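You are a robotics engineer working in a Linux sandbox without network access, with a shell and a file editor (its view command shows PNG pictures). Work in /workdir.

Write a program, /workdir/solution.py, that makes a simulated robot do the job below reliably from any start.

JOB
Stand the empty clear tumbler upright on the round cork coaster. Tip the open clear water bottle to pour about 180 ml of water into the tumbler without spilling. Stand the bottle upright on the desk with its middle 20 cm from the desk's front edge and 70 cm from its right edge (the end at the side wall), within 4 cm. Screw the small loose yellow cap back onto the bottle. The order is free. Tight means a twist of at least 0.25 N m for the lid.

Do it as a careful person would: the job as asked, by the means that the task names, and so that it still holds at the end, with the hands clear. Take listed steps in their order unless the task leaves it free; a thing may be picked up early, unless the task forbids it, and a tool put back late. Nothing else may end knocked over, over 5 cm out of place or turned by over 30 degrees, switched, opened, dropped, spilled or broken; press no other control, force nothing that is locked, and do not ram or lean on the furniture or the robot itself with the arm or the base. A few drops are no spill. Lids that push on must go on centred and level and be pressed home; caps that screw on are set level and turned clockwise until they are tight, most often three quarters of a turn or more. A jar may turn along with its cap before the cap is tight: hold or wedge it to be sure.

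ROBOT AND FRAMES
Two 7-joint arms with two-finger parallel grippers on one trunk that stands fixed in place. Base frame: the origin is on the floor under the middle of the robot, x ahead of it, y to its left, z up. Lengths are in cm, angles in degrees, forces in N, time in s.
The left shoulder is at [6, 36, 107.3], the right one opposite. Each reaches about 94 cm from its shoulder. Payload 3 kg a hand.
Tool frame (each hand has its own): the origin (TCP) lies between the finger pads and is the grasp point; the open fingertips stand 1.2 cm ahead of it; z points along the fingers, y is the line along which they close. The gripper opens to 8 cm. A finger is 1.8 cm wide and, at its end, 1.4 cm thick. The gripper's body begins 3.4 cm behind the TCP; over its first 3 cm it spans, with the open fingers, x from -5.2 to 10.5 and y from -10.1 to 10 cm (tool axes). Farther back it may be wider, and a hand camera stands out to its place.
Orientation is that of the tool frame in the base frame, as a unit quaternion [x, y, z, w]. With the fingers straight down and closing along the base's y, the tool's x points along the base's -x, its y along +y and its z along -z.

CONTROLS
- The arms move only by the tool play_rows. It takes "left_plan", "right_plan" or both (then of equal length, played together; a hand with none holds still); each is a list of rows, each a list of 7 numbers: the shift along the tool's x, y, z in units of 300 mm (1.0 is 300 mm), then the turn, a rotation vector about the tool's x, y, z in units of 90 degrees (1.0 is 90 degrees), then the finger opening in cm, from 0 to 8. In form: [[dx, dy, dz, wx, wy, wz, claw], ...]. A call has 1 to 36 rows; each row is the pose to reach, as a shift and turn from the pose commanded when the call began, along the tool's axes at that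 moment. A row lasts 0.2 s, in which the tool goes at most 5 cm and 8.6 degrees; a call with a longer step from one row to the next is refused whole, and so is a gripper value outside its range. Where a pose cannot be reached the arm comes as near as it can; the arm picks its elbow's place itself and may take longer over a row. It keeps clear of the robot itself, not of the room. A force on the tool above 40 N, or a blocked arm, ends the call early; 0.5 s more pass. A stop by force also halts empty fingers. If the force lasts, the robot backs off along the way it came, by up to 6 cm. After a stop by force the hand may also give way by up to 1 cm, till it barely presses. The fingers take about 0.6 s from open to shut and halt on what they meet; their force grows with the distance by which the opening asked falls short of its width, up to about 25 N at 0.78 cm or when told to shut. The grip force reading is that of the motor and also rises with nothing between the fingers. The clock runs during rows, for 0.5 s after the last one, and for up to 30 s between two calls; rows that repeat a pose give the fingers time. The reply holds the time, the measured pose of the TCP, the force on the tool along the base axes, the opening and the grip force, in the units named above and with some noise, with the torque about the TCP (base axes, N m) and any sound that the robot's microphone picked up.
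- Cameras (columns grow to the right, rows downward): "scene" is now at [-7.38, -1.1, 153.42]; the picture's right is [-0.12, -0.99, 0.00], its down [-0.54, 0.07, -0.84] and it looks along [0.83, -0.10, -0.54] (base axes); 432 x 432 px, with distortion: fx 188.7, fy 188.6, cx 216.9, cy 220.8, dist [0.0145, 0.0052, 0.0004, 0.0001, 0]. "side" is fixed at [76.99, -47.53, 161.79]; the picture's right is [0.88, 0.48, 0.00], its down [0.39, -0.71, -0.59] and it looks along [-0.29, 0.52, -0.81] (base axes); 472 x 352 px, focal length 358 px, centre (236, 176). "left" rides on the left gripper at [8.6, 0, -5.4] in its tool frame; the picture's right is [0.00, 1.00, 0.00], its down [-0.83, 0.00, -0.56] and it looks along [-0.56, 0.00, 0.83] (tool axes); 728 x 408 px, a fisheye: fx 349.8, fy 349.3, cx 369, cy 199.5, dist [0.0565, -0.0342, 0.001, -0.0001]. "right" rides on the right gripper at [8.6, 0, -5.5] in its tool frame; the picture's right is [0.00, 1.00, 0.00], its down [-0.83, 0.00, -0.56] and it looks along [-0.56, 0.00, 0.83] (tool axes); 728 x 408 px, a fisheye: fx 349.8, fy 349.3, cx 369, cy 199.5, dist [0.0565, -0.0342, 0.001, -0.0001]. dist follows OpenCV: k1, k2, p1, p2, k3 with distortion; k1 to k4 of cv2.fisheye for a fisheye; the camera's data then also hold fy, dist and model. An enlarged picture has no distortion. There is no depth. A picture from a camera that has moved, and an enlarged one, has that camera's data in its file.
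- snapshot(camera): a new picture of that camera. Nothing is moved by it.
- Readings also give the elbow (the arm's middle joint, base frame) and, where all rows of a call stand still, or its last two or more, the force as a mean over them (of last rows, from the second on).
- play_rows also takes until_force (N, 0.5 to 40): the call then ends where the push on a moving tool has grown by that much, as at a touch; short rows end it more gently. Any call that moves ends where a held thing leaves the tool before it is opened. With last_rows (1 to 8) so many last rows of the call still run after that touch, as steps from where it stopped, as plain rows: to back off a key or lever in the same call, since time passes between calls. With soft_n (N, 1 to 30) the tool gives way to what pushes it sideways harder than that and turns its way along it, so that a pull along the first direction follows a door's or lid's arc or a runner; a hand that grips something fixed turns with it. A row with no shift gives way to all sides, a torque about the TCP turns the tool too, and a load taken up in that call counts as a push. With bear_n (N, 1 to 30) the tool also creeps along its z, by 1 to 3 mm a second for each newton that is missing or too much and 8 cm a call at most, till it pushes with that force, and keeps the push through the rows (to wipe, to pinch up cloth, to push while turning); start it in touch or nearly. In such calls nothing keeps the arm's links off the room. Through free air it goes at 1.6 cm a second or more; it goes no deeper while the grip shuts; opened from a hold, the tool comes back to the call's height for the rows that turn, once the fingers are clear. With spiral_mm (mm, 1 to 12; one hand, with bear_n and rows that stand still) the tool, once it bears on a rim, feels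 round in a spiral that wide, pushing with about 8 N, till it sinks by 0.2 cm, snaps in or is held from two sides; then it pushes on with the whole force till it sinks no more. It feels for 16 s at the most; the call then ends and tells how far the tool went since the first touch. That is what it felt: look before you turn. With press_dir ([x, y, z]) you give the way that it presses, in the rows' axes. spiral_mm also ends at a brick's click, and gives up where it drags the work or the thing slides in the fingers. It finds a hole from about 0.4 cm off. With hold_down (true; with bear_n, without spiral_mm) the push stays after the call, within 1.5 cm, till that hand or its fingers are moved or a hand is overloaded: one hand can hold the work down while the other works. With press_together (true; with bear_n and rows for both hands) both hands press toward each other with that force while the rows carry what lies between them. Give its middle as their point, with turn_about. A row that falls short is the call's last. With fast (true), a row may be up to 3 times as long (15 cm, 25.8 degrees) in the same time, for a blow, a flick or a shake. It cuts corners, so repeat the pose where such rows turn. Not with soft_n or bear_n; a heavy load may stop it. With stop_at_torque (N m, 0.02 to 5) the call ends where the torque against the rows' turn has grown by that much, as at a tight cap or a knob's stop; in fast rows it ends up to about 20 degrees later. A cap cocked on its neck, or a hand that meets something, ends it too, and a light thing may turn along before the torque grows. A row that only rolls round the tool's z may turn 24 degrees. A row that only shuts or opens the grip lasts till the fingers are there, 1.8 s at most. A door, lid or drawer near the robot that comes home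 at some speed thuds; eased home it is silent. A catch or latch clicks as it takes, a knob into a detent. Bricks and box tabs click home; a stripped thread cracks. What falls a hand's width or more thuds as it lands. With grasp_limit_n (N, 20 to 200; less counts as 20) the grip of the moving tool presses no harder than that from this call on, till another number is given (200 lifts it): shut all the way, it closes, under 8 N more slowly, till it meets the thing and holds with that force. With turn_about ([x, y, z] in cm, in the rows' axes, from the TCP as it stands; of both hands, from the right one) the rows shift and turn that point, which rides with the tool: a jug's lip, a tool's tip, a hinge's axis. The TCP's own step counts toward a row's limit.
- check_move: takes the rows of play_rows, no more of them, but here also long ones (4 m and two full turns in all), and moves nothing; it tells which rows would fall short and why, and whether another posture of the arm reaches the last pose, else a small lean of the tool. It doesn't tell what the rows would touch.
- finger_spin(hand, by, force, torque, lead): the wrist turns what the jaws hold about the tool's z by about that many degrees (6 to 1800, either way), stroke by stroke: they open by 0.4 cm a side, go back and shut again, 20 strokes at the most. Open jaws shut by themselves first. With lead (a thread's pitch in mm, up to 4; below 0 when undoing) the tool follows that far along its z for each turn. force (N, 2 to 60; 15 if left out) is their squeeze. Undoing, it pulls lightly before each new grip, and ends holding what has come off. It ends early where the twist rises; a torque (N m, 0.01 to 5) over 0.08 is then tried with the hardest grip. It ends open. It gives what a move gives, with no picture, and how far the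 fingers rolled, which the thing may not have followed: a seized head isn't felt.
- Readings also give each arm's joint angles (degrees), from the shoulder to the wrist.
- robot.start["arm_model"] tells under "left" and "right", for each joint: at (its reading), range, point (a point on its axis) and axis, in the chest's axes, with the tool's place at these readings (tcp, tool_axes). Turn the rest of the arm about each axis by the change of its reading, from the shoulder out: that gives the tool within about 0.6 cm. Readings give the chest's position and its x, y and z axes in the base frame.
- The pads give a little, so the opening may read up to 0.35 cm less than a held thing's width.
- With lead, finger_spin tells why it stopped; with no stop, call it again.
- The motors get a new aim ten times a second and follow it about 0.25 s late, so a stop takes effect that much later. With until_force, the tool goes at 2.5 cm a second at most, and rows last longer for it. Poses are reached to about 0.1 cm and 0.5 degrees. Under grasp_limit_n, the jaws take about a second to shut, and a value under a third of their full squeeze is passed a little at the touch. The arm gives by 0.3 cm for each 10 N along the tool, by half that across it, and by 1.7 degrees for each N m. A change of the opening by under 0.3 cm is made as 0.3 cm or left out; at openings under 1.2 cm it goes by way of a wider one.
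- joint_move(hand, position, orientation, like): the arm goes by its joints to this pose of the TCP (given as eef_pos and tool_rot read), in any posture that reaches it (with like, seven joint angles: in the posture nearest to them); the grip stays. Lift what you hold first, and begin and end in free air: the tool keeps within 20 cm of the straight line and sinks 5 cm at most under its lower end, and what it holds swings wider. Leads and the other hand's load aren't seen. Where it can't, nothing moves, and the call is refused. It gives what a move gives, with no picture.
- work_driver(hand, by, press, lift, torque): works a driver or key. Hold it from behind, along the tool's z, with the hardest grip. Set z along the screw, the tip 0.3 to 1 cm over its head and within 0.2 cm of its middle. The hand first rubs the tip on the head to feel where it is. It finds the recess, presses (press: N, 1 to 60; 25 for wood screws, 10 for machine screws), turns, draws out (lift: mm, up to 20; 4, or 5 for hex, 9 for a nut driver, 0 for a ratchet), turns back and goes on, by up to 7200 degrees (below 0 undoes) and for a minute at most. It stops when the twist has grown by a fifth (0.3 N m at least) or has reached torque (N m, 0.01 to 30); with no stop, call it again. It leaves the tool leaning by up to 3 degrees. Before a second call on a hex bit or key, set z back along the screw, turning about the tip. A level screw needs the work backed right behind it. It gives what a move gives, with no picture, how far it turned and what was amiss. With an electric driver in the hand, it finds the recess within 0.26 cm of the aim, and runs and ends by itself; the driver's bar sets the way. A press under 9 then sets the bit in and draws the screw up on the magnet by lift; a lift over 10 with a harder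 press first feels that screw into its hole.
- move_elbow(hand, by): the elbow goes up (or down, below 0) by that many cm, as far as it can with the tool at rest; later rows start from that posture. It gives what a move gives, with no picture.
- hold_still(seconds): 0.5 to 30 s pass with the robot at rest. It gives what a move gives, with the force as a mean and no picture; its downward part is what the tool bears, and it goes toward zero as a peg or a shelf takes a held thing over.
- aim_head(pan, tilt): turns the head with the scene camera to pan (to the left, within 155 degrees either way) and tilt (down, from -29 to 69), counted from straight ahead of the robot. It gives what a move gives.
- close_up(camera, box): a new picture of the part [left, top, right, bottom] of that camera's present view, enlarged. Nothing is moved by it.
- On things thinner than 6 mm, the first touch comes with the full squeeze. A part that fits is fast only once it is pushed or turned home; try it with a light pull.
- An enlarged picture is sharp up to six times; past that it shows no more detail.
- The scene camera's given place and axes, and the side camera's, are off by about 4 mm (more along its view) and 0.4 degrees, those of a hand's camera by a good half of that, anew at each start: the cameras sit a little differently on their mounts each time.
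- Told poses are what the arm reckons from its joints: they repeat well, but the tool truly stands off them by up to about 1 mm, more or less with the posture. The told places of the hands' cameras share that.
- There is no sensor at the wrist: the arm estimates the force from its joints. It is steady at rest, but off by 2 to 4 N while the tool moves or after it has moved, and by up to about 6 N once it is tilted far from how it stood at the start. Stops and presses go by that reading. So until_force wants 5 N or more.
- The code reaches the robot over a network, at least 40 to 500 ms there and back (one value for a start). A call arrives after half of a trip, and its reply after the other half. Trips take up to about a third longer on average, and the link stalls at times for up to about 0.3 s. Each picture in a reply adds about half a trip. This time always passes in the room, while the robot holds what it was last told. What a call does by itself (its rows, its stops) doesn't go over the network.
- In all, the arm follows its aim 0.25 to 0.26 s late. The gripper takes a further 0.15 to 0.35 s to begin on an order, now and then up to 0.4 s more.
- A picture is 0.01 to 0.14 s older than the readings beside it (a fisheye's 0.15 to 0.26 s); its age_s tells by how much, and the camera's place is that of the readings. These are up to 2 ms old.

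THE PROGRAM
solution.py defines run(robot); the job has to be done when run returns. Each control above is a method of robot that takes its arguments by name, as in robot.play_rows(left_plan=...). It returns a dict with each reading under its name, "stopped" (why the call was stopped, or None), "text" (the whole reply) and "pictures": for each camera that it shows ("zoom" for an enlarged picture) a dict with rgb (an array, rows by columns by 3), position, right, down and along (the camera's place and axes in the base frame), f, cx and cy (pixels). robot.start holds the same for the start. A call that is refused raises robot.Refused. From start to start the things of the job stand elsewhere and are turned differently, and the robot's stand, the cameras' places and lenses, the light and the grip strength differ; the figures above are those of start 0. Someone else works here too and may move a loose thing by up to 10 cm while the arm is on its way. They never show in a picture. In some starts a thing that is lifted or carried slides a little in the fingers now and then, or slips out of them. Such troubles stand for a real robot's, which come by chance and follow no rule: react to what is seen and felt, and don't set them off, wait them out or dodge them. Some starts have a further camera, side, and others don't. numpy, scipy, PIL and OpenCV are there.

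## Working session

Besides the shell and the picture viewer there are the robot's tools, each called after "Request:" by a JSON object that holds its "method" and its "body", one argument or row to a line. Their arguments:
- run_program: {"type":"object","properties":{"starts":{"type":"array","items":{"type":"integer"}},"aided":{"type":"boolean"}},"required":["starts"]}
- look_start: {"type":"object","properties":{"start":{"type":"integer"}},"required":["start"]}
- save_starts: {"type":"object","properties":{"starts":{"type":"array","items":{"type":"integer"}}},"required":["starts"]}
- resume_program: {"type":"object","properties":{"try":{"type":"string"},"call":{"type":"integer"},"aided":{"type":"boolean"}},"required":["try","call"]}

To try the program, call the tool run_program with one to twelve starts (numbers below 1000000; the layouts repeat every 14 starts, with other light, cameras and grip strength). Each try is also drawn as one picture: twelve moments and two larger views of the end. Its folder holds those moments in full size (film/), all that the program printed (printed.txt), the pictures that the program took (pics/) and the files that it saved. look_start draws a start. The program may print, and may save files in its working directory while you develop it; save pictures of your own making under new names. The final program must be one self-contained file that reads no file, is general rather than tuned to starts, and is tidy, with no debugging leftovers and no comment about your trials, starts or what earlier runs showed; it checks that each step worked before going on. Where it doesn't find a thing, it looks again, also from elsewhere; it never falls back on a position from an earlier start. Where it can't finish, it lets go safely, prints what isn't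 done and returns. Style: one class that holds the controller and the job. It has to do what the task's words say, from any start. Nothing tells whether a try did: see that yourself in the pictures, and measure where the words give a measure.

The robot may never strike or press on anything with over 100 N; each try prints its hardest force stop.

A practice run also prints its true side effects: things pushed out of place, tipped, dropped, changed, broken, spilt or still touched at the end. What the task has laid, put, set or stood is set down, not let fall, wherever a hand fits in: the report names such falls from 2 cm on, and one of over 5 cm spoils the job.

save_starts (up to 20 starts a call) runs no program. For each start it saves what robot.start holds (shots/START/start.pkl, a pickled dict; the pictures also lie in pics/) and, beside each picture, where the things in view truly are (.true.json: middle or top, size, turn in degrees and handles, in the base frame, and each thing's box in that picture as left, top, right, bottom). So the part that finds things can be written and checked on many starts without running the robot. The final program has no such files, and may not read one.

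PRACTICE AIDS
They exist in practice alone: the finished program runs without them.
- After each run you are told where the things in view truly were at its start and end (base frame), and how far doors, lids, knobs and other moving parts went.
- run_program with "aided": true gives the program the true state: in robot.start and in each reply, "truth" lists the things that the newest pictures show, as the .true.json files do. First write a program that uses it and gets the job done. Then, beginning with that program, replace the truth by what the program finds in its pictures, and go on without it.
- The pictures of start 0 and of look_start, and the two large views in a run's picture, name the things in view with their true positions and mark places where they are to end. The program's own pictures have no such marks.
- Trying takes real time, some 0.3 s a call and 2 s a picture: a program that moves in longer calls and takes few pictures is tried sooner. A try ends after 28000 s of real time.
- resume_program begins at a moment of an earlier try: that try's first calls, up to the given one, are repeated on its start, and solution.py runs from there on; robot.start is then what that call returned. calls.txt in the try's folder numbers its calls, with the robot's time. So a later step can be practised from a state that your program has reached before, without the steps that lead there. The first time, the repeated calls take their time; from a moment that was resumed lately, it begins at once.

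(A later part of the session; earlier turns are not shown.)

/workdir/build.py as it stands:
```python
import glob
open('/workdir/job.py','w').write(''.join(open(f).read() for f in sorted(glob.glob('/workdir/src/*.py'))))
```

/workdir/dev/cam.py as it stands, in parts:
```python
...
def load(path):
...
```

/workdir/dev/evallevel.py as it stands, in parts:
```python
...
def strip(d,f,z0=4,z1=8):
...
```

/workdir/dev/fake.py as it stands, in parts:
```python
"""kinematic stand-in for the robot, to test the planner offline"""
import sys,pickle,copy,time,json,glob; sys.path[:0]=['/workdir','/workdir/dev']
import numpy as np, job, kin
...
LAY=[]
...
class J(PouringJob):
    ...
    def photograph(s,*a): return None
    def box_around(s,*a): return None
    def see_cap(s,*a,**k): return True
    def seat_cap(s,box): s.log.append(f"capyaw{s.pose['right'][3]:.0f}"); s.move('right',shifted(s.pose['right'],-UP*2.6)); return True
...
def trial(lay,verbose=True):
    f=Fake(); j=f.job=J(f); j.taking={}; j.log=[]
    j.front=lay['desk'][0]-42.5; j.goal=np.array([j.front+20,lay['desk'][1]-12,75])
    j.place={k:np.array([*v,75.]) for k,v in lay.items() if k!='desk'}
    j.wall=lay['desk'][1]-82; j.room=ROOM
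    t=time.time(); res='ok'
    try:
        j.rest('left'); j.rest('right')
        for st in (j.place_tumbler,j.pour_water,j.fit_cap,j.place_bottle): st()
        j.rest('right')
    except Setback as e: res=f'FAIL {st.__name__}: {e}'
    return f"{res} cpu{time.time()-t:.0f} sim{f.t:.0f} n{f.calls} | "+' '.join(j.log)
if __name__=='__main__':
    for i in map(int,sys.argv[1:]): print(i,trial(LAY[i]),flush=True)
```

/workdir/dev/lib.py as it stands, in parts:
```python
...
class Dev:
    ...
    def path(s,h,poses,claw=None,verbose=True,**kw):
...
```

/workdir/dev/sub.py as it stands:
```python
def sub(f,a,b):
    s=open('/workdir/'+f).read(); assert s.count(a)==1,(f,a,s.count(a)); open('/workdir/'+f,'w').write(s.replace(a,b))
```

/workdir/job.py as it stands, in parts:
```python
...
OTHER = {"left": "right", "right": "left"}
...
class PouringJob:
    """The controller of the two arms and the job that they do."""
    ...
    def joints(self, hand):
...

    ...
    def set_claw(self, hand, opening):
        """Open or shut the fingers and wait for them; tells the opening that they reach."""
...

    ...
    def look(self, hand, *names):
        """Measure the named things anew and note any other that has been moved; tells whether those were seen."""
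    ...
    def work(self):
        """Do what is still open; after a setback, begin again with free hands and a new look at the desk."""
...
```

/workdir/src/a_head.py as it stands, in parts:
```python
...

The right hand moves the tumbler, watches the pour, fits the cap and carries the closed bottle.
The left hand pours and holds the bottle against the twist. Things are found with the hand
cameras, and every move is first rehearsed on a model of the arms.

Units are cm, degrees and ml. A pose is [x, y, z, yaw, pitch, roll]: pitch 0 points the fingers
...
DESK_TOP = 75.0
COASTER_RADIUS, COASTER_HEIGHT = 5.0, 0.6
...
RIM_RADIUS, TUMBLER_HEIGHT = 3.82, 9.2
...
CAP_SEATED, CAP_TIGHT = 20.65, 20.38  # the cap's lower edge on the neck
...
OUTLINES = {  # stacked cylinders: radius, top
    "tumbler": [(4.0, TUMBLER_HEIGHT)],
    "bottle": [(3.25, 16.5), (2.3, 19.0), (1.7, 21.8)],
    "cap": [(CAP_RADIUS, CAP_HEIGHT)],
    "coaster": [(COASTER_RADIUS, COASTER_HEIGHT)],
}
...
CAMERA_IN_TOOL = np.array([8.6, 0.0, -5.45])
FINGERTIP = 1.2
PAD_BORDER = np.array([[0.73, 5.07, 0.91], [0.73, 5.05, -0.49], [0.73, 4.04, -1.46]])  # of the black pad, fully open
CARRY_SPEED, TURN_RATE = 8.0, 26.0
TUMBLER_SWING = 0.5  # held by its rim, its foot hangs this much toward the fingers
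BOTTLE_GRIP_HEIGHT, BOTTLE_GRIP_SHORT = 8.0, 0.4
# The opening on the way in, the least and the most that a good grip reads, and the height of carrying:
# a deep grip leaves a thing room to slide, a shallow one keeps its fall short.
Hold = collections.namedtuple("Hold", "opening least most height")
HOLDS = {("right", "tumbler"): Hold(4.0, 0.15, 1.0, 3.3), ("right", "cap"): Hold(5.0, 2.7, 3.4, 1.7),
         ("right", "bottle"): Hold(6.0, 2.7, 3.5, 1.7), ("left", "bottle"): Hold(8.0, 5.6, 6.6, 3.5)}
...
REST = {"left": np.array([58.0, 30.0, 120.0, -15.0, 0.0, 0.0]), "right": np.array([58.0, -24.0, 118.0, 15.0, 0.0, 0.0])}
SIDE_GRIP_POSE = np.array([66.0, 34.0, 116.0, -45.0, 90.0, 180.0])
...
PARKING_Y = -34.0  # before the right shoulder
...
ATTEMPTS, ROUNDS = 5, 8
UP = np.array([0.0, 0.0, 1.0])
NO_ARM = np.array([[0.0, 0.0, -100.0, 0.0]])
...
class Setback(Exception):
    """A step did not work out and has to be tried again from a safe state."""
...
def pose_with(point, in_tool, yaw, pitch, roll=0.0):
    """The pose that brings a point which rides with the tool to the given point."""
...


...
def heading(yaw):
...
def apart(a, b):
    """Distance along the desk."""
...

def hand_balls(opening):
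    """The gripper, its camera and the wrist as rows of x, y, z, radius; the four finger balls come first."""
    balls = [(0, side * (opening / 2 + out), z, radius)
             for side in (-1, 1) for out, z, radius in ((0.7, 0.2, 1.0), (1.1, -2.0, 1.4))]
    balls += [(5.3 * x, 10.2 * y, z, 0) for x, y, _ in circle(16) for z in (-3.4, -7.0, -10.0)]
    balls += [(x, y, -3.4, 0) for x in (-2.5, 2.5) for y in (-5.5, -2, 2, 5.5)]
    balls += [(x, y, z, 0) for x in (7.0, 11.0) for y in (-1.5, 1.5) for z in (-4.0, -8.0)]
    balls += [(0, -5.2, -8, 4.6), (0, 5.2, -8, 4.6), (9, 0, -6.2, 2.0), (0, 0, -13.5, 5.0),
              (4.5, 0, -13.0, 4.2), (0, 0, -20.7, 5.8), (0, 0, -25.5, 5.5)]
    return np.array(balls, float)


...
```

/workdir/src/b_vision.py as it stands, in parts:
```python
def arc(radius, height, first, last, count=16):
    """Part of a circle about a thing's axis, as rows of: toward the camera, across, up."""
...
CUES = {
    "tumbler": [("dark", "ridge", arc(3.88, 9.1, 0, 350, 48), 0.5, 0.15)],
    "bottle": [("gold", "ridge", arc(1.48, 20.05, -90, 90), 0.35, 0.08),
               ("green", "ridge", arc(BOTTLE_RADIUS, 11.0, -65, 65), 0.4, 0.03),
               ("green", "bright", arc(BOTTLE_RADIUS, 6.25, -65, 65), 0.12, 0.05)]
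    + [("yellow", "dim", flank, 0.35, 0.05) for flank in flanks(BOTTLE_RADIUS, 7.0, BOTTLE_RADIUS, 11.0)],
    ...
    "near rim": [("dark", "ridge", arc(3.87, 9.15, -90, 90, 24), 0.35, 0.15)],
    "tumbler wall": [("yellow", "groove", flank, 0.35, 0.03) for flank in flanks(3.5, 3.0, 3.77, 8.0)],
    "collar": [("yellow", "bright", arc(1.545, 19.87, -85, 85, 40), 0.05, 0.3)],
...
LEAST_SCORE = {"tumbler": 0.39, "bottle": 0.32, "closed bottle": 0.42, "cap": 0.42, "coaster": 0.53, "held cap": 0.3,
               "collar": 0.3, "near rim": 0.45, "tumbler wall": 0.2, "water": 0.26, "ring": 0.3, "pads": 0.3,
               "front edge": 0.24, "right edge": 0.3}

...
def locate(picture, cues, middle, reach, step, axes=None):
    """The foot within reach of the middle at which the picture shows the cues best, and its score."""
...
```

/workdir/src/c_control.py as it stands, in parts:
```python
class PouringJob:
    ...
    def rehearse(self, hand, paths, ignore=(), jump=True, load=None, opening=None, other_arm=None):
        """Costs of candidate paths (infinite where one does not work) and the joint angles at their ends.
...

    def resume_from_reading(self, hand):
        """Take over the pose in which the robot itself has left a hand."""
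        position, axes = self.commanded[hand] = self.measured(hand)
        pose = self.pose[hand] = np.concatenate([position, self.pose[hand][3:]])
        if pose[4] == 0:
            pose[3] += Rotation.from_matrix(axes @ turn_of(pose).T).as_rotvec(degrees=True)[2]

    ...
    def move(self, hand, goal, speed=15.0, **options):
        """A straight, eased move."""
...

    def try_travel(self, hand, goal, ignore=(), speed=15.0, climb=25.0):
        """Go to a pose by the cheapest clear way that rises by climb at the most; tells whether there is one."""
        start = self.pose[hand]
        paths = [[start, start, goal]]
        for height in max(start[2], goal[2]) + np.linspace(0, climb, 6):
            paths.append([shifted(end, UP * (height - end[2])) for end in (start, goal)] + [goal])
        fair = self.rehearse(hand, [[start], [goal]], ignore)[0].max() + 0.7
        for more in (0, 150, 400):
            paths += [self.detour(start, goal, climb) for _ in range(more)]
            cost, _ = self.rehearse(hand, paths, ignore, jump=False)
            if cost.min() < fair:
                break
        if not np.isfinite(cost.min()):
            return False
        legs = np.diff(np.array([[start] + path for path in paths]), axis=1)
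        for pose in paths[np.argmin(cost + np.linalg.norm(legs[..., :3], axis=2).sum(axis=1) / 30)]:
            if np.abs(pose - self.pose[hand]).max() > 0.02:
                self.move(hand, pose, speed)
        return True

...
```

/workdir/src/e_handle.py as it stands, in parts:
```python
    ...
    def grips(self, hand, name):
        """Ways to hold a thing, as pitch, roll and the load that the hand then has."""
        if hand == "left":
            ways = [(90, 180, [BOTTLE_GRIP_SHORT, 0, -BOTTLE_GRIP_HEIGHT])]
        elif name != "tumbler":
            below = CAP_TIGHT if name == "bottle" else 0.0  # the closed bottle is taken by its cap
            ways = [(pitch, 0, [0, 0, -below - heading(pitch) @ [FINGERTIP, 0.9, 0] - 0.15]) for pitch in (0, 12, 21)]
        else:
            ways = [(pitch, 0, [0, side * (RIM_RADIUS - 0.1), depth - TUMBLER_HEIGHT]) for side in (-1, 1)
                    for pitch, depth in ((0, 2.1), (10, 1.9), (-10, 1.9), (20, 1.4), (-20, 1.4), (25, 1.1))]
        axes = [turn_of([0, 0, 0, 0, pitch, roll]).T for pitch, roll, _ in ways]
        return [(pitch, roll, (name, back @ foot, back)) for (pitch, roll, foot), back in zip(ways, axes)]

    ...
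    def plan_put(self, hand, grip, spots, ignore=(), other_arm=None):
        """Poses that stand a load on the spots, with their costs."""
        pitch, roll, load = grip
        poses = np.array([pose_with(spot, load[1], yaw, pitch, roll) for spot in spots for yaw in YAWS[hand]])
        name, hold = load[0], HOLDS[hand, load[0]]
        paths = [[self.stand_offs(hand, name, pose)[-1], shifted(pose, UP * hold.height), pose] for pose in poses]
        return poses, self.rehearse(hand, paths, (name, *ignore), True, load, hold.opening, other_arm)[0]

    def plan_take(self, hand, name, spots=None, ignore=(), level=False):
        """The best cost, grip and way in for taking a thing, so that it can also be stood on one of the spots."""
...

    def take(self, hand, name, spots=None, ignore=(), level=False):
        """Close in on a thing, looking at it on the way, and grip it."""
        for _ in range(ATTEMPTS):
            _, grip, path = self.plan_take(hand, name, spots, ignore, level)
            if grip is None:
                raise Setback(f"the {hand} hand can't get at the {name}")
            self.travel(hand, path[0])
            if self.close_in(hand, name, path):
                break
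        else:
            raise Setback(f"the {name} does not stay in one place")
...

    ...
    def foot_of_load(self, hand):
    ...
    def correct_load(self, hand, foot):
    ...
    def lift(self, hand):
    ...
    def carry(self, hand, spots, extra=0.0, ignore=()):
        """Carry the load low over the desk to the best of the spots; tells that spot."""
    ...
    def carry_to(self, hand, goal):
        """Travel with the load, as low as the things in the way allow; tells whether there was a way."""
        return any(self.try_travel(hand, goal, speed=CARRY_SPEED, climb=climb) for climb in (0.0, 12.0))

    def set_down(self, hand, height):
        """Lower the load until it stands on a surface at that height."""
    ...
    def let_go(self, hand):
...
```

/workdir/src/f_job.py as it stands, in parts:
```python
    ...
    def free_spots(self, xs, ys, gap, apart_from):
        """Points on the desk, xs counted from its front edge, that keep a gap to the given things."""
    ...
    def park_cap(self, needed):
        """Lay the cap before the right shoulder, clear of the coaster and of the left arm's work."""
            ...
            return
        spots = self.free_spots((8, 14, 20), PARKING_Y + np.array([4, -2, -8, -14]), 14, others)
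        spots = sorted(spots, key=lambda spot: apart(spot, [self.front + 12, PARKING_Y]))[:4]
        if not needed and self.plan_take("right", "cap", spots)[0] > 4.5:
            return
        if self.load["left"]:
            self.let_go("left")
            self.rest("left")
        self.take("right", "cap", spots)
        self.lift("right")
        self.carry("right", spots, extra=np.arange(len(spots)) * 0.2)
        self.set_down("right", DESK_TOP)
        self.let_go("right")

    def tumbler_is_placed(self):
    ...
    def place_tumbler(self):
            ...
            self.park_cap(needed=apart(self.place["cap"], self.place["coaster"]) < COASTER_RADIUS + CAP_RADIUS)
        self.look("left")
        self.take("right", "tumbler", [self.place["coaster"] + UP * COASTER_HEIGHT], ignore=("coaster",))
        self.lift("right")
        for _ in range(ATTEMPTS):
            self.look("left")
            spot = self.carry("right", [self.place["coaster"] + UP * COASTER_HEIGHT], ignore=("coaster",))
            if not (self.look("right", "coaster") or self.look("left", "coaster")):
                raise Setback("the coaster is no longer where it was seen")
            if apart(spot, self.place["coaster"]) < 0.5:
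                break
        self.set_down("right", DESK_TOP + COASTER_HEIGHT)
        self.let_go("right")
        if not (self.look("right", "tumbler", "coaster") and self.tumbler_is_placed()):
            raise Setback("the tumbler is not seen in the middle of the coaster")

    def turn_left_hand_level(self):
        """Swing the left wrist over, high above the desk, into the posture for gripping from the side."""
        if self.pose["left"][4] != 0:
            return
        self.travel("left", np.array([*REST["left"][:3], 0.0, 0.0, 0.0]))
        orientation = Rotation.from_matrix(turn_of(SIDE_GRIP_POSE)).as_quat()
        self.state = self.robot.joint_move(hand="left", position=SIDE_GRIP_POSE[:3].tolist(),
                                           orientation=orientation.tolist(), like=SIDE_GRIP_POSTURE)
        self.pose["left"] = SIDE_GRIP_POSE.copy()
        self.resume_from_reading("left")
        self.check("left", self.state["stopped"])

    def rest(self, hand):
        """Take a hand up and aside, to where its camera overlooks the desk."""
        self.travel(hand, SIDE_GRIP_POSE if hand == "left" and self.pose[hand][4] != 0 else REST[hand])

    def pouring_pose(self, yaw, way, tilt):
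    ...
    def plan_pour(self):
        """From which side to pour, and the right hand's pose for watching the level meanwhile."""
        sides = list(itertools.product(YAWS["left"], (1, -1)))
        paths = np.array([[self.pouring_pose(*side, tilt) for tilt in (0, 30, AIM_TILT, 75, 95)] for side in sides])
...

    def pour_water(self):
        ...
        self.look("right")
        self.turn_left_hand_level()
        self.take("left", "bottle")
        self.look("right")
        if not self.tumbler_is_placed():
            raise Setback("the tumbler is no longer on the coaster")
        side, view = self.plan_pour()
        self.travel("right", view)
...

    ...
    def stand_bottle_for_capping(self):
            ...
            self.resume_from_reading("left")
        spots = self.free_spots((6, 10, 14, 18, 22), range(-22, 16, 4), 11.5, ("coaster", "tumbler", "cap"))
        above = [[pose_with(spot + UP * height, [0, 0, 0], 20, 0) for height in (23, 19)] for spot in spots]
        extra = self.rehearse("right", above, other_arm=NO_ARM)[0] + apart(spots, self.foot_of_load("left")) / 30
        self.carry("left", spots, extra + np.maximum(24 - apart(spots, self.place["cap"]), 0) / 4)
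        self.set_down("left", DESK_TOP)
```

```bash
cd /workdir && python - <<'EOF'
import sys; sys.path.insert(0,'/workdir/dev')
from sub import sub
sub('src/a_head.py','''BOTTLE_GRIP_HEIGHT, BOTTLE_GRIP_SHORT = 8.0, 0.4
# The opening on the way in, the least and the most that a good grip reads, and the height of carrying:
# a deep grip leaves a thing room to slide, a shallow one keeps its fall short.
''','''BOTTLE_GRIP_HEIGHT, BOTTLE_GRIP_SHORT = 8.0, 0.4
RIM_GRIP = 2.3  # so shallow that a sliding tumbler leaves the fingers before it could sweep the coaster along
# The opening on the way in, the least and the most that a good grip reads, and the height of carrying.
''')
sub('src/a_head.py','Hold(4.0, 0.15, 1.0, 3.3)','Hold(4.0, 0.15, 1.0, 3.6)')
sub('src/b_vision.py','''    "tumbler wall":''' + ''' [("yellow", "groove"''','''    "near ring": [("gold", "ridge", arc(1.48, 20.05, -90, 90), 0.35, 0.08)],
    "tumbler wall": [("yellow", "groove"''')
sub('src/b_vision.py','''"collar": 0.3, "near rim": 0.45, "tumbler wall": 0.2, "water": 0.26, "ring": 0.3, "pads": 0.3,
               "front edge"''','''"collar": 0.3, "near rim": 0.45, "near ring": 0.42, "tumbler wall": 0.2, "water": 0.26, "ring": 0.3,
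               "pads": 0.3, "front edge"''')
sub('src/e_handle.py','''        elif name != "tumbler":
            below = CAP_TIGHT if name == "bottle" else 0.0  # the closed bottle is taken by its cap
            ways = [(pitch, 0, [0, 0, -below - heading(pitch) @ [FINGERTIP, 0.9, 0] - 0.15]) for pitch in (0, 12, 21)]
        else:
            ways = [(pitch, 0, [0, side * (RIM_RADIUS - 0.1), depth - TUMBLER_HEIGHT]) for side in (-1, 1)
                    for pitch, depth in ((0, 2.1), (10, 1.9), (-10, 1.9), (20, 1.4), (-20, 1.4), (25, 1.1))]
''','''        elif name != "tumbler":
            below = CAP_TIGHT if name == "bottle" else 0.0  # the closed bottle is taken by its cap
            ways = [(pitch, 0, [0, 0, -below - 0.15 - finger_reach(pitch)]) for pitch in (0, 12, 21)]
        else:
            ways = [(pitch, 0, [0, side * (RIM_RADIUS - 0.1), RIM_GRIP - TUMBLER_HEIGHT - finger_reach(pitch)])
                    for side in (-1, 1) for pitch in (0, 10, -10, 20, -20, 25)]
''')
sub('src/a_head.py','''def hand_balls(opening):''','''def finger_reach(pitch):
    """How far the fingers reach under the TCP."""
    return heading(abs(pitch)) @ [FINGERTIP, FINGER_WIDTH / 2, 0]


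def hand_balls(opening):''')
sub('src/a_head.py','FINGERTIP = 1.2\n','FINGERTIP, FINGER_WIDTH = 1.2, 1.8\n')
sub('src/c_control.py','''    def try_travel(self, hand, goal, ignore=(), speed=15.0, climb=25.0):''','''    def try_travel(self, hand, goal, climb=25.0, **options):''')
sub('src/c_control.py','''self.rehearse(hand, [[start], [goal]], ignore)''','''self.rehearse(hand, [[start], [goal]])''')
sub('src/c_control.py','''self.rehearse(hand, paths, ignore, jump=False)''','''self.rehearse(hand, paths, jump=False)''')
sub('src/c_control.py','''self.move(hand, pose, speed)''','''self.move(hand, pose, **options)''')
sub('src/e_handle.py','''        return any(self.try_travel(hand, goal, speed=CARRY_SPEED, climb=climb) for climb in (0.0, 12.0))
''','''        guard = {"until_force": 15} if self.is_level(hand) else {}
        self.check_slide(hand)
        arrived = any(self.try_travel(hand, goal, climb, speed=CARRY_SPEED, **guard) for climb in (0.0, 12.0))
        self.check_slide(hand)
        return arrived

    def check_slide(self, hand):
        """Gripped from the side, the bottle can slide down to the desk; its ring then comes into the camera's view."""
        if self.is_level(hand):
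            foot = np.array([*self.foot_of_load(hand)[:2], DESK_TOP])
            if locate(self.photograph(hand), CUES["near ring"], foot, (1, 1, 1), 0.15)[1] > LEAST_SCORE["near ring"]:
                self.correct_load(hand, foot)
                self.set_down(hand, DESK_TOP)
                raise Setback("the bottle slid down between the fingers")
''')
sub('src/c_control.py','''    def resume_from_reading(self, hand):''','''    def is_level(self, hand):
        """Whether a hand is in the posture for gripping from the side."""
        return self.pose[hand][4] == SIDE_GRIP_POSE[4]

    def resume_from_reading(self, hand):''')
sub('src/f_job.py','''        if self.pose["left"][4] != 0:
            return
''','''        if self.is_level("left"):
            return
''')
sub('src/f_job.py','''SIDE_GRIP_POSE if hand == "left" and self.pose[hand][4] != 0 else REST[hand]''','''SIDE_GRIP_POSE if self.is_level(hand) else REST[hand]''')
sub('dev/fake.py','''    def box_around(s,*a): return None''','''    def box_around(s,*a): return None
    def check_slide(s,hand): pass''')
EOF
grep -n "travel(" src/*.py | grep -v "def "; python build.py
cat > dev/gen.py <<'EOF'
import sys,os; os.environ['OMP_NUM_THREADS']='1'; sys.path[:0]=['/workdir/dev']
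from fake import *
from multiprocessing import Pool
REL={k:np.array([np.array(l[k])-[l['desk'][0]-42.5,l['desk'][1]] for l in LAY]) for k in ('tumbler','coaster','bottle','cap')}
def layout(k):
    r=np.random.default_rng(1000+k)
    while True:
        d=np.array(LAY[r.integers(14)]['desk']); o=d-[42.5,0]
        p={n:REL[n][r.integers(14)]+r.normal(0,s,2) for n,s in (('tumbler',3),('coaster',2),('bottle',2),('cap',1))}
        D=lambda a,b:np.linalg.norm(p[a]-p[b])
        if min(p['tumbler'][0],p['coaster'][0]-1)>4 and p['coaster'][0]<23 and p['bottle'][0]<36.5 and D('coaster','bottle')>10.3 and np.linalg.norm(p['coaster']-[20,-12])>9 and D('cap','coaster')>7.8 and D('cap','bottle')>9 and min(D('tumbler',n) for n in ('coaster','bottle','cap'))>10:
            return {**{n:(v+o).round(1).tolist() for n,v in p.items()},'desk':d.tolist()}
def one(k): return k,trial(layout(k))
if __name__=='__main__':
    ks=range(int(sys.argv[1]),int(sys.argv[2])) if len(sys.argv)==3 and sys.argv[1]!='k' else list(map(int,sys.argv[2:]))
    with Pool(2) as p: res=p.map(one,ks,1)
    bad=[(k,r) for k,r in res if not r.startswith('ok')]
    for k,r in bad: print(k,r.split(' cpu')[0][5:],layout(k))
    print('failed',len(bad),'of',len(res),[k for k,_ in bad])
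    open('/tmp/gen.txt','w').write('\n'.join(f'{k} {r}' for k,r in res))
EOF
nproc; time python dev/gen.py 0 150
```

```text
src/c_control.py:223:        if not self.try_travel(hand, goal, **options):
src/d_look.py:88:            if not any(self.try_travel("right", lookout) for lookout in lookouts):
src/e_handle.py:51:            self.travel(hand, path[0])
src/e_handle.py:125:        arrived = any(self.try_travel(hand, goal, climb, speed=CARRY_SPEED, **guard) for climb in (0.0, 12.0))
src/e_handle.py:153:        self.try_travel(hand, far)
src/f_job.py:59:        self.travel("left", np.array([*REST["left"][:3], 0.0, 0.0, 0.0]))
src/f_job.py:69:        self.travel(hand, SIDE_GRIP_POSE if self.is_level(hand) else REST[hand])
src/f_job.py:127:        self.travel("right", view)
src/g_rest.py:50:        self.travel("right", above, speed=12)
2
19 place_tumbler: the right hand can't get at the tumbler {'tumbler': [71.9, -10.4], 'coaster': [85.7, 4.3], 'bottle': [84.0, 15.2], 'cap': [74.1, 7.4], 'desk': [105.5, 3.0]}
39 pour_water: the left hand can't get at the bottle {'tumbler': [77.7, -45.2], 'coaster': [69.3, 18.1], 'bottle': [82.5, 11.9], 'cap': [73.1, 8.6], 'desk': [105.5, 3.0]}
55 fit_cap: the right hand can't get over the bottle {'tumbler': [68.9, -17.8], 'coaster': [63.2, 14.8], 'bottle': [79.2, 8.3], 'cap': [67.0, 2.5], 'desk': [100.5, -2.0]}
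64 pour_water: the left hand can't get at the bottle {'tumbler': [78.4, -15.3], 'coaster': [73.2, 18.2], 'bottle': [82.4, 7.4], 'cap': [70.7, 8.8], 'desk': [105.5, 3.0]}
69 pour_water: the left hand can't get at the bottle {'tumbler': [79.6, -16.6], 'coaster': [83.2, 4.5], 'bottle': [95.8, 17.5], 'cap': [74.2, 8.7], 'desk': [105.5, 3.0]}
83 pour_water: there is no way to carry the bottle to its place {'tumbler': [72.3, -8.1], 'coaster': [69.2, 1.7], 'bottle': [85.7, 14.0], 'cap': [74.3, 9.6], 'desk': [105.5, 3.0]}
106 pour_water: the left hand can't get at the bottle {'tumbler': [75.0, -17.2], 'coaster': [85.7, 0.2], 'bottle': [97.3, 16.8], 'cap': [73.9, 7.1], 'desk': [105.5, 3.0]}
117 place_tumbler: there is no free spot on the desk {'tumbler': [64.8, -40.6], 'coaster': [76.0, 2.8], 'bottle': [67.7, 19.5], 'cap': [64.5, 7.3], 'desk': [95.5, 3.0]}
failed 8 of 150 [19, 39, 55, 64, 69, 83, 106, 117]
real	6m42.435s
user	10m59.616s
sys	0m1.448s
```

```bash
cd /workdir && python - <<'EOF'
import sys; sys.path.insert(0,'/workdir/dev')
from sub import sub
sub('dev/fake.py','''    try:
        j.rest('left'); j.rest('right')
        for st in (j.place_tumbler,j.pour_water,j.fit_cap,j.place_bottle): st()
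        j.rest('right')
    except Setback as e: res=f'FAIL {st.__name__}: {e}'
''','''    import io,contextlib
    out=io.StringIO()
    with contextlib.redirect_stdout(out): j.work()
    L=out.getvalue().strip().split('\\n'); S=list(dict.fromkeys(l[9:] for l in L[:-1]))
    res=('ok' if not S else 'ok after '+'; '.join(S)) if L[-1].startswith('Done') else 'FAIL '+'; '.join(S)
''')
sub('dev/fake.py','''    def check_slide(s,hand): pass''','''    def check_slide(s,hand): pass
    def survey(s):
        for h in OTHER: s.set_claw(h,8.)''')
EOF
python dev/gen.py k 19 39 55 64 83 117 >/dev/null; cut -c1-700 /tmp/gen.txt
```

```text
19 FAIL the right hand can't get at the tumbler cpu7 sim69 n35 | r:cap[10. 12.] put[ 77. -36.]y10
39 FAIL the left hand can't get at the bottle cpu6 sim95 n46 | r:cap[-10.  12.] put[ 71. -30.]y-10 r:tumbler[-10.   0.] put[69.3 18.1]y-40
55 ok after the right hand can't get over the bottle cpu8 sim251 n119 | r:cap[10.  0.] put[ 72. -36.]y10 r:tumbler[10.  0.] put[63.2 14.8]y-10 l:bottle[-90.  90.] pour(-50, 1) view60,12 elbow put[76.  2.]y-100 r:cap[10.  0.] put[ 72. -36.]y10 l:bottle[-100.   90.] elbow put[ 64. -14.]y-60 r:cap[10.  0.] capyaw20 r:bottle[-60.   0.] put[ 78. -14.]y-60
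64 FAIL the left hand can't get at the bottle cpu4 sim98 n50 | r:cap[30.  0.] put[ 77. -36.]y30 r:tumbler[30. 20.] put[73.2 18.2]y50
83 FAIL there is no way to carry the bottle to its place cpu7 sim323 n158 | r:cap[50. 12.] put[ 77. -36.]y50 r:tumbler[50.  0.] put[69.2  1.7]y50 l:bottle[-45.  90.] pour(-45, 1) view50,12 put[80.6 13.1]y-45 l:bottle[-45.  90.] put[80.6 13.1]y-45 l:bottle[-45.  90.] put[80.6 13.1]y-45 l:bottle[-45.  90.] put[80.6 13.1]y-45 l:bottle[-60.  90.] put[80.6 13.1]y-60 l:bottle[-60.  90.] put[80.6 13.1]y-60 l:bottle[-60.  90.] put[80.6 13.1]y-60 l:bottle[-60.  90.] put[80.6 13.1]y-60
117 FAIL there is no free spot on the desk cpu1 sim32 n20 | 
```

```bash
cd /workdir && cp -r src /tmp/src_before_fallbacks && python - <<'EOF'
import sys; sys.path.insert(0,'/workdir/dev')
from sub import sub
sub('src/a_head.py','''HOLDS = {("right", "tumbler"): Hold(4.0, 0.15, 1.0, 3.6), ("right", "cap"): Hold(5.0, 2.7, 3.4, 1.7),
         ("right", "bottle"): Hold(6.0, 2.7, 3.5, 1.7), ("left", "bottle"): Hold(8.0, 5.6, 6.6, 3.5)}
YAWS = {"left": range(-110, 11, 5), "right": range(-100, 221, 10)}
''','''RIM_HOLD, CAP_HOLD = Hold(4.0, 0.15, 1.0, 3.6), Hold(5.0, 2.7, 3.4, 1.7)
HOLDS = {("left", "tumbler"): RIM_HOLD, ("left", "cap"): CAP_HOLD, ("left", "bottle"): Hold(8.0, 5.6, 6.6, 3.5),
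         ("right", "tumbler"): RIM_HOLD, ("right", "cap"): CAP_HOLD, ("right", "bottle"): Hold(6.0, 2.7, 3.5, 1.7)}
YAWS, SIDE_GRIP_YAWS = {"left": range(-220, 101, 10), "right": range(-100, 221, 10)}, range(-110, 11, 5)
''')
sub('src/a_head.py','''The right hand moves the tumbler, watches the pour, fits the cap and carries the closed bottle.
The left hand pours and holds the bottle against the twist. Things are found with the hand
cameras, and every move is first rehearsed on a model of the arms.
''','''The right hand moves the tumbler, watches the pour, fits the cap and carries the closed bottle.
The left hand pours, holds the bottle against the twist and helps out where the right one can't
reach. Things are found with the hand cameras, and every move is first rehearsed on a model of the arms.
''')
sub('src/c_control.py','''    def resume_from_reading(self, hand):''','''    def yaws(self, hand):
        return SIDE_GRIP_YAWS if self.is_level(hand) else YAWS[hand]

    def resume_from_reading(self, hand):''')
s=open('src/e_handle.py').read()
s=s.replace('if hand == "left":','if self.is_level(hand):').replace('YAWS[hand]','self.yaws(hand)')
open('src/e_handle.py','w').write(s)
sub('src/e_handle.py','''        poses = np.array([pose_with(spot, load[1], yaw, pitch, roll) for spot in spots for yaw in self.yaws(hand)])
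''','''        poses = np.array([pose_with(spot, load[1], yaw, pitch, roll) for spot in spots for yaw in self.yaws(hand)])
''')
sub('src/e_handle.py','''    def take(self, hand, name, spots=None, ignore=(), level=False):''','''    def can_take(self, hand, name, spots=None, ignore=()):
        return np.isfinite(self.plan_take(hand, name, spots, ignore)[0])

    def costs_of_spots(self, hand, name, spots):
        """How hard it would be for a hand to get at a thing on each of the spots."""
        costs = self.plan_put(hand, self.grips(hand, name)[0], spots, other_arm=NO_ARM)[1]
        return costs.reshape(len(spots), -1).min(axis=1)

    def take(self, hand, name, spots=None, ignore=(), level=False):''')
sub('src/e_handle.py','''        self.try_travel(hand, far)
''','''        self.try_travel(hand, far)

    def transfer(self, hand, name, spots, extra=0.0):
        """Stand a thing on the best of the spots on the desk."""
        self.take(hand, name, spots)
        self.lift(hand)
        self.carry(hand, spots, extra)
        self.set_down(hand, DESK_TOP)
        self.let_go(hand)

    def hand_for(self, name, spots, ignore=()):
        """The hand that can bring a thing to one of the spots, if need be after the other one has passed it on."""
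        if self.is_level("left") or self.can_take("right", name, spots, ignore):
            return "right"
        self.rest("right")
        if self.can_take("left", name, spots, ignore):
            return "left"
        between = self.free_spots((6, 12), range(-24, 19, 6), 12, set(OUTLINES) - {name})
        giver = "right" if self.can_take("right", name, between) else "left"
        self.transfer(giver, name, between, self.costs_of_spots(OTHER[giver], name, between))
        self.rest(giver)
        return OTHER[giver]
''')
sub('src/f_job.py','''        spots = self.free_spots((8, 14, 20), PARKING_Y + np.array([4, -2, -8, -14]), 14, others)
        spots = sorted(spots, key=lambda spot: apart(spot, [self.front + 12, PARKING_Y]))[:4]
        if not needed and self.plan_take("right", "cap", spots)[0] > 4.5:
            return
''','''        spots = self.free_spots((8, 14, 20), PARKING_Y + np.arange(-20, 17, 6), 14, others)
        spots = sorted(spots, key=lambda spot: apart(spot, [self.front + 12, PARKING_Y]))[:4]
        if not needed and self.plan_take("right", "cap", spots)[0] > 4.5 \\
                and (self.can_take("right", "cap", ignore=("bottle",)) or not self.can_take("left", "cap")):
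            return
''')
sub('src/f_job.py','''        self.take("right", "cap", spots)
        self.lift("right")
        self.carry("right", spots, extra=np.arange(len(spots)) * 0.2)
        self.set_down("right", DESK_TOP)
        self.let_go("right")
''','''        self.transfer(self.hand_for("cap", spots), "cap", spots, np.arange(len(spots)) * 0.2)
        self.rest("left")
''')
sub('src/f_job.py','''        self.look("left")
        self.take("right", "tumbler", [self.place["coaster"] + UP * COASTER_HEIGHT], ignore=("coaster",))
        self.lift("right")
        for _ in range(ATTEMPTS):
            self.look("left")
            spot = self.carry("right", [self.place["coaster"] + UP * COASTER_HEIGHT], ignore=("coaster",))
            if not (self.look("right", "coaster") or self.look("left", "coaster")):
                raise Setback("the coaster is no longer where it was seen")
            if apart(spot, self.place["coaster"]) < 0.5:
                break
        self.set_down("right", DESK_TOP + COASTER_HEIGHT)
        self.let_go("right")
        if not (self.look("right", "tumbler", "coaster") and self.tumbler_is_placed()):
            raise Setback("the tumbler is not seen in the middle of the coaster")
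''','''        self.look("left")
        hand = self.hand_for("tumbler", self.top_of_coaster(), ignore=("coaster",))
        self.take(hand, "tumbler", self.top_of_coaster(), ignore=("coaster",))
        self.lift(hand)
        for _ in range(ATTEMPTS):
            self.look(OTHER[hand])
            spot = self.carry(hand, self.top_of_coaster(), ignore=("coaster",))
            if not (self.look(hand, "coaster") or self.look(OTHER[hand], "coaster")):
                raise Setback("the coaster is no longer where it was seen")
            if apart(spot, self.place["coaster"]) < 0.5:
                break
        self.set_down(hand, DESK_TOP + COASTER_HEIGHT)
        self.let_go(hand)
        if not (self.look(hand, "tumbler", "coaster") and self.tumbler_is_placed()):
            raise Setback("the tumbler is not seen in the middle of the coaster")
        self.rest("left")

    def top_of_coaster(self):
        return [self.place["coaster"] + UP * COASTER_HEIGHT]

    def bring_out_bottle(self):
        """Take the tumbler aside for a while, and stand the bottle where the tumbler won't bar the left hand."""
        spots = self.free_spots((8, 14, 20), range(-12, 37, 6), 13, ("tumbler", "cap"))
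        extra = self.costs_of_spots("left", "bottle", spots) + apart(spots, self.place["bottle"]) / 30
        self.transfer("right", "tumbler", self.free_spots((6, 12), (-26, -20, -14), 12, ("coaster", "bottle", "cap")))
        self.rest("right")
        self.transfer("left", "bottle", spots, extra)
        self.rest("left")
        self.place_tumbler()
        self.rest("right")
''')
sub('src/f_job.py','''        self.turn_left_hand_level()
        self.take("left", "bottle")
        self.look("right")
''','''        self.turn_left_hand_level()
        if not self.can_take("left", "bottle") and self.can_take("left", "bottle", ignore=("tumbler",)):
            self.bring_out_bottle()
        self.take("left", "bottle")
        self.look("right")
''')
sub('src/f_job.py','itertools.product(YAWS["left"], (1, -1))','itertools.product(SIDE_GRIP_YAWS, (1, -1))')
sub('dev/gen.py',"d=np.array(LAY[r.integers(14)]['desk']);","d=np.array(LAY[r.integers(14)]['desk']) if k<1000 else np.array([r.choice([95.5,100.5,105.5]),r.choice([-2.,3,8])]);")
EOF
python build.py; python dev/gen.py k 19 39 64 83 117 >/dev/null; cut -c1-700 /tmp/gen.txt
```

```text
19 ok cpu8 sim190 n83 | r:cap[10. 12.] put[ 77. -36.]y10 l:tumbler[-20.  25.] put[85.7  4.3]y50 l:bottle[-45.  90.] pour(-25, 1) view60,12 elbow put[69. 10.]y-45 r:cap[10.  0.] capyaw50 r:bottle[-20.  12.] put[83. -9.]y-10
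39 ok cpu10 sim278 n123 | r:cap[-10.  12.] put[ 71. -30.]y-10 r:tumbler[-10.   0.] put[69.3 18.1]y-40 r:tumbler[10. 10.] put[ 69. -14.]y10 l:bottle[-45.  90.] put[77. 30.]y-35 r:tumbler[10.  0.] put[69.3 18.1]y-40 l:bottle[-40.  90.] pour(-40, 1) view50,12 put[69. -2.]y-30 r:cap[10.  0.] capyaw30 r:bottle[-30.  12.] put[83. -9.]y-10
64 ok cpu12 sim291 n131 | r:cap[30.  0.] put[ 77. -36.]y30 r:tumbler[30. 20.] put[73.2 18.2]y50 r:tumbler[ 0. 20.] put[ 69. -26.]y0 l:bottle[-45.  90.] put[71. 36.]y-45 r:tumbler[10. 20.] put[73.2 18.2]y60 l:bottle[-45.  90.] pour(-30, 1) view60,12 put[69. -2.]y-40 r:cap[10.  0.] capyaw40 r:bottle[-40.  12.] put[83. -9.]y-10
83 FAIL there is no way to carry the bottle to its place cpu10 sim323 n158 | r:cap[50. 12.] put[ 77. -36.]y50 r:tumbler[50.  0.] put[69.2  1.7]y50 l:bottle[-45.  90.] pour(-45, 1) view50,12 put[80.6 13.1]y-45 l:bottle[-45.  90.] put[80.6 13.1]y-45 l:bottle[-45.  90.] put[80.6 13.1]y-45 l:bottle[-45.  90.] put[80.6 13.1]y-45 l:bottle[-60.  90.] put[80.6 13.1]y-60 l:bottle[-60.  90.] put[80.6 13.1]y-60 l:bottle[-60.  90.] put[80.6 13.1]y-60 l:bottle[-60.  90.] put[80.6 13.1]y-60
117 ok cpu6 sim206 n98 | r:cap[50.  0.] put[ 67. -24.]y50 r:tumbler[50.  0.] put[76.   2.8]y50 r:cap[50.  0.] put[ 67. -36.]y50 l:bottle[-35.  90.] pour(-30, 1) view60,12 put[63. 14.]y-40 r:cap[10.  0.] capyaw50 r:bottle[-40.   0.] put[73. -9.]y-40
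```

```bash
cd /workdir && cat > /tmp/d83.py <<'EOF'
import sys; sys.path.insert(0,'/workdir/dev')
from gen import *
import fake
class Stop(Exception): pass
def sb(self):
    xs=range(4,24,3); ys=range(-24,26,3)
    spots=[np.array([self.front+x,y,75.]) for x in xs for y in ys]
    above = [[pose_with(spot + UP * height, [0, 0, 0], 20, 0) for height in (23, 19)] for spot in spots]
    r=self.rehearse("right", above, other_arm=NO_ARM)[0].reshape(len(xs),-1)
    l=self.costs_of_spots('left','bottle',spots).reshape(len(xs),-1)
    print(self.place,self.joints('left')); print(list(ys)); print(r); print(l); raise Stop
fake.J.stand_bottle_for_capping=sb
try: trial(layout(int(sys.argv[1])))
except Stop: pass
EOF
python /tmp/d83.py 83
```

```text
(no output)
```

```bash
cd /workdir && sed -i 's/    print(self.place,self.joints.*/    print(self.place,self.joints("left"),list(ys),r,l,sep="\\n",file=sys.stderr); raise Stop/' /tmp/d83.py && python /tmp/d83.py 83
```

```text
{'coaster': array([69.2,  1.7, 75. ]), 'cap': array([ 77., -36.,  75.]), 'tumbler': array([69.2,  1.7, 75.6])}
[-31.1  69.8  53.9  90.  114.   33.5   0.4]
[-24, -21, -18, -15, -12, -9, -6, -3, 0, 3, 6, 9, 12, 15, 18, 21, 24]
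[[0.  0.  0.  0.  0.  0.  0.  0.  0.  0.  0.  0.  0.  1.1 inf inf inf]
 [0.  0.  0.  0.  0.  0.  0.  0.  0.  0.  0.  0.  inf inf inf inf inf]
 [0.  0.  0.  0.  0.  0.  0.  0.  0.  0.  0.4 inf inf inf inf inf inf]
 [0.  0.  0.  0.  0.  0.  0.  0.  0.1 inf inf inf inf inf inf inf inf]
 [0.  0.  0.  0.  0.  0.  0.3 inf inf inf inf inf inf inf inf inf inf]
 [0.  0.  0.  0.2 1.8 inf inf inf inf inf inf inf inf inf inf inf inf]
 [inf inf inf inf inf inf inf inf inf inf inf inf inf inf inf inf inf]]
[[2.8 inf 3.5 inf inf inf inf inf inf inf inf inf 0.5 0.2 0.2 0.2 0.2]
 [inf inf inf inf inf inf inf inf inf inf inf inf 0.7 0.2 0.2 0.2 0.2]
 [inf inf inf inf inf inf inf inf inf inf inf inf 0.4 0.2 0.2 0.2 0.2]
 [inf inf inf inf inf inf inf inf inf inf inf 1.  0.5 0.2 0.2 0.2 0.2]
 [inf inf inf inf inf inf inf inf inf 4.3 1.4 0.6 0.6 0.5 0.3 0.3 0.2]
 [inf inf inf inf inf inf inf inf inf 3.2 0.8 0.6 0.6 0.6 0.6 0.6 0.6]
 [inf inf inf inf inf inf inf inf 3.6 2.3 0.8 0.6 0.6 0.6 0.6 0.6 0.6]]
```

```bash
cd /workdir && python - <<'EOF'
import sys; sys.path.insert(0,'/workdir/dev')
from sub import sub
sub('src/f_job.py','''        spots = self.free_spots((6, 10, 14, 18, 22), range(-22, 16, 4), 11.5, ("coaster", "tumbler", "cap"))
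''','''        spots = self.free_spots((4.5, 6, 10, 14, 18, 22), range(-22, 16, 3), 11, ("coaster", "tumbler", "cap"))
''')
sub('src/f_job.py','''        self.carry("left", spots, extra + np.maximum(24 - apart(spots, self.place["cap"]), 0) / 4)
''','''        extra += [max(24 - apart(spot, self.place["cap"]), 0) / 4 + 4 * (spot[0] < self.front + 5) for spot in spots]
        self.carry("left", spots, extra)
''')
EOF
python build.py; (python dev/gen.py 1000 1150 > /tmp/gen_harsh.out; cp /tmp/gen.txt /tmp/gen_harsh.txt; python dev/gen.py 0 150 > /tmp/gen_norm.out) 2>&1; cat /tmp/gen_harsh.out /tmp/gen_norm.out
```

```text
Still running in the background as job /tmp/bash_jobs.1000/06b7112dda66 (pid 9256).
```

```bash
cat /tmp/bash_jobs.1000/06b7112dda66/stdout | cut -c1-300
```

```text
1002 there is no way to carry the tumbler to its place {'tumbler': [67.5, -7.7], 'coaster': [58.5, 25.8], 'bottle': [84.5, 24.4], 'cap': [59.6, 13.0], 'desk': [95.5, 8.0]}
1007 the left hand can't get at the bottle {'tumbler': [85.4, -30.1], 'coaster': [68.6, -13.3], 'bottle': [96.7, 9.3], 'cap': [73.2, 2.6], 'desk': [105.5, -2.0]}
1034 the left hand can't get at the bottle {'tumbler': [84.4, -17.7], 'coaster': [69.8, 3.9], 'bottle': [78.4, 22.5], 'cap': [74.7, 13.9], 'desk': [105.5, 8.0]}
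1072 the left hand can't get at the bottle {'tumbler': [78.9, -18.1], 'coaster': [85.3, 3.6], 'bottle': [96.8, 14.1], 'cap': [75.3, -0.5], 'desk': [105.5, -2.0]}
1088 the left hand can't get at the bottle {'tumbler': [71.9, -3.8], 'coaster': [82.1, 6.4], 'bottle': [96.4, 22.2], 'cap': [72.8, 8.5], 'desk': [105.5, 3.0]}
1096 the left hand can't get at the bottle {'tumbler': [85.8, -12.5], 'coaster': [70.4, 24.1], 'bottle': [97.3, 24.9], 'cap': [75.2, 9.5], 'desk': [105.5, 8.0]}
1110 the left hand can't get at the bottle {'tumbler': [68.4, -29.1], 'coaster': [84.8, -3.2], 'bottle': [96.4, 9.4], 'cap': [73.8, 0.8], 'desk': [105.5, -2.0]}
1115 the left hand can't get at the bottle {'tumbler': [81.0, -16.5], 'coaster': [71.0, 16.2], 'bottle': [99.2, 19.4], 'cap': [73.5, 4.5], 'desk': [105.5, 3.0]}
1132 there is no way to carry the tumbler to its place {'tumbler': [68.9, -20.3], 'coaster': [83.9, 6.8], 'bottle': [80.1, 21.9], 'cap': [74.4, 11.6], 'desk': [105.5, 8.0]}
1135 the left hand can't get at the bottle {'tumbler': [88.4, -22.7], 'coaster': [71.3, -6.6], 'bottle': [95.8, 19.6], 'cap': [74.7, 6.8], 'desk': [105.5, 3.0]}
1141 the left hand can't get at the bottle {'tumbler': [79.5, -20.4], 'coaster': [84.9, -2.0], 'bottle': [94.2, 12.5], 'cap': [72.3, 2.3], 'desk': [105.5, -2.0]}
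failed 11 of 150 [1002, 1007, 1034, 1072, 1088, 1096, 1110, 1115, 1132, 1135, 1141]
69 the left hand can't get at the bottle {'tumbler': [79.6, -16.6], 'coaster': [83.2, 4.5], 'bottle': [95.8, 17.5], 'cap': [74.2, 8.7], 'desk': [105.5, 3.0]}
106 the left hand can't get at the bottle {'tumbler': [75.0, -17.2], 'coaster': [85.7, 0.2], 'bottle': [97.3, 16.8], 'cap': [73.9, 7.1], 'desk': [105.5, 3.0]}
failed 2 of 150 [69, 106]
```

```bash
cd /workdir && grep -E "^(1002|1034|1132) " /tmp/gen_harsh.txt | cut -c1-500; grep -c "ok after" /tmp/gen_harsh.txt /tmp/gen.txt; grep -h "ok after" /tmp/gen_harsh.txt /tmp/gen.txt | cut -d'|' -f1; grep -c "l:tumbler" /tmp/gen_harsh.txt /tmp/gen.txt;  grep -c "l:cap" /tmp/gen_harsh.txt /tmp/gen.txt
```

```text
1002 FAIL there is no way to carry the tumbler to its place cpu13 sim277 n130 | r:cap[20.  0.] put[ 67. -36.]y20 r:tumbler[20.  0.] put[67.3 -7.2]y20 r:tumbler[10.  0.] put[67.2 -6.8]y10 r:tumbler[10.  0.] put[67.2 -6.3]y10 r:tumbler[10.  0.] put[67.1 -5.8]y10 r:tumbler[10.  0.] put[67.  -5.3]y10 r:tumbler[10.  0.] put[66.9 -4.8]y10 r:tumbler[10.  0.] put[66.8 -4.4]y10 r:tumbler[10.  0.] put[66.7 -3.9]y10
1034 FAIL the left hand can't get at the bottle cpu7 sim178 n82 | r:cap[40. 21.] put[ 71. -36.]y10 r:tumbler[-20.   0.] put[69.8  3.9]y-20 l:bottle[-30.  90.] pour(-40, 1) view50,12 put[ 69. -22.]y-65 r:cap[-40.  12.] put[ 77. -42.]y-20
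1132 FAIL there is no way to carry the tumbler to its place cpu20 sim277 n133 | r:cap[20. 12.] put[ 77. -36.]y20 r:tumbler[20. 25.] put[ 69.1 -20.8]y20 r:tumbler[10. 25.] put[ 69.  -20.3]y10 r:tumbler[10. 25.] put[ 68.9 -19.8]y10 r:tumbler[10. 25.] put[ 68.8 -19.3]y10 r:tumbler[10. 25.] put[ 68.7 -18.8]y10 r:tumbler[10. 25.] put[ 68.6 -18.4]y10 r:tumbler[10. 25.] put[ 68.6 -17.9]y10 r:tumbler[10. 25.] put[ 68.5 -17.4]y10
/tmp/gen_harsh.txt:0
/tmp/gen.txt:0
/tmp/gen_harsh.txt:5
/tmp/gen.txt:1
/tmp/gen_harsh.txt:0
/tmp/gen.txt:0
```

```bash
cd /workdir && cat > /tmp/dc.py <<'EOF'
import sys; sys.path.insert(0,'/workdir/dev')
from gen import *
import fake
class Stop(Exception): pass
def hf(self,name,spots,ignore=()):
    if name=='cap': return PouringJob.hand_for(self,name,spots,ignore)
    r=self.plan_take('right',name,spots,ignore)
    print(K,'right',round(r[0],1),r[1] and r[1][0],'left put',min(self.plan_put('left',g,spots,ignore,NO_ARM)[1].min() for g in self.grips('left',name)).round(1),'right put with left arm',min(self.plan_put('right',g,spots,ignore)[1].min() for g in self.grips('right',name)).round(1),file=sys.stderr); raise Stop
fake.J.hand_for=hf
for K in list(range(14))+[1002,1132,1034]:
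    try: trial(LAY[K] if K<14 else layout(K))
    except Stop: pass
del fake.J.hand_for
def pc(self,needed):
    if self.load['left']: print('level take',self.plan_take("right", "cap", level=True)[0],file=sys.stderr); raise Stop
    PouringJob.park_cap(self,needed)
fake.J.park_cap=pc
try: trial(layout(1034))
except Stop: pass
EOF
python /tmp/dc.py
```

```text
0 right 0.0 0 left put 0.0 right put with left arm 0.0
1 right 0.0 0 left put 0.0 right put with left arm 0.0
2 right 0.4 10 left put 1.5 right put with left arm 0.0
3 right 0.0 0 left put 0.0 right put with left arm 0.0
4 right 0.0 0 left put 0.0 right put with left arm 0.0
5 right 0.0 0 left put 0.0 right put with left arm 0.0
6 right 0.0 0 left put 0.0 right put with left arm 0.0
7 right 0.0 0 left put 0.0 right put with left arm 0.0
8 right 0.1 0 left put 0.0 right put with left arm 0.0
9 right 0.3 10 left put 0.0 right put with left arm 0.0
10 right 0.4 10 left put 0.2 right put with left arm 0.2
11 right 0.0 0 left put 0.0 right put with left arm 0.0
12 right 0.0 0 left put 0.0 right put with left arm 0.0
13 right 0.0 0 left put 0.0 right put with left arm 0.0
1002 right 0.0 0 left put 0.0 right put with left arm 0.0
1132 right 2.0 25 left put 0.0 right put with left arm 1.4
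1034 right 0.2 0 left put 0.0 right put with left arm 0.0
level take 3.6363530519079053
```

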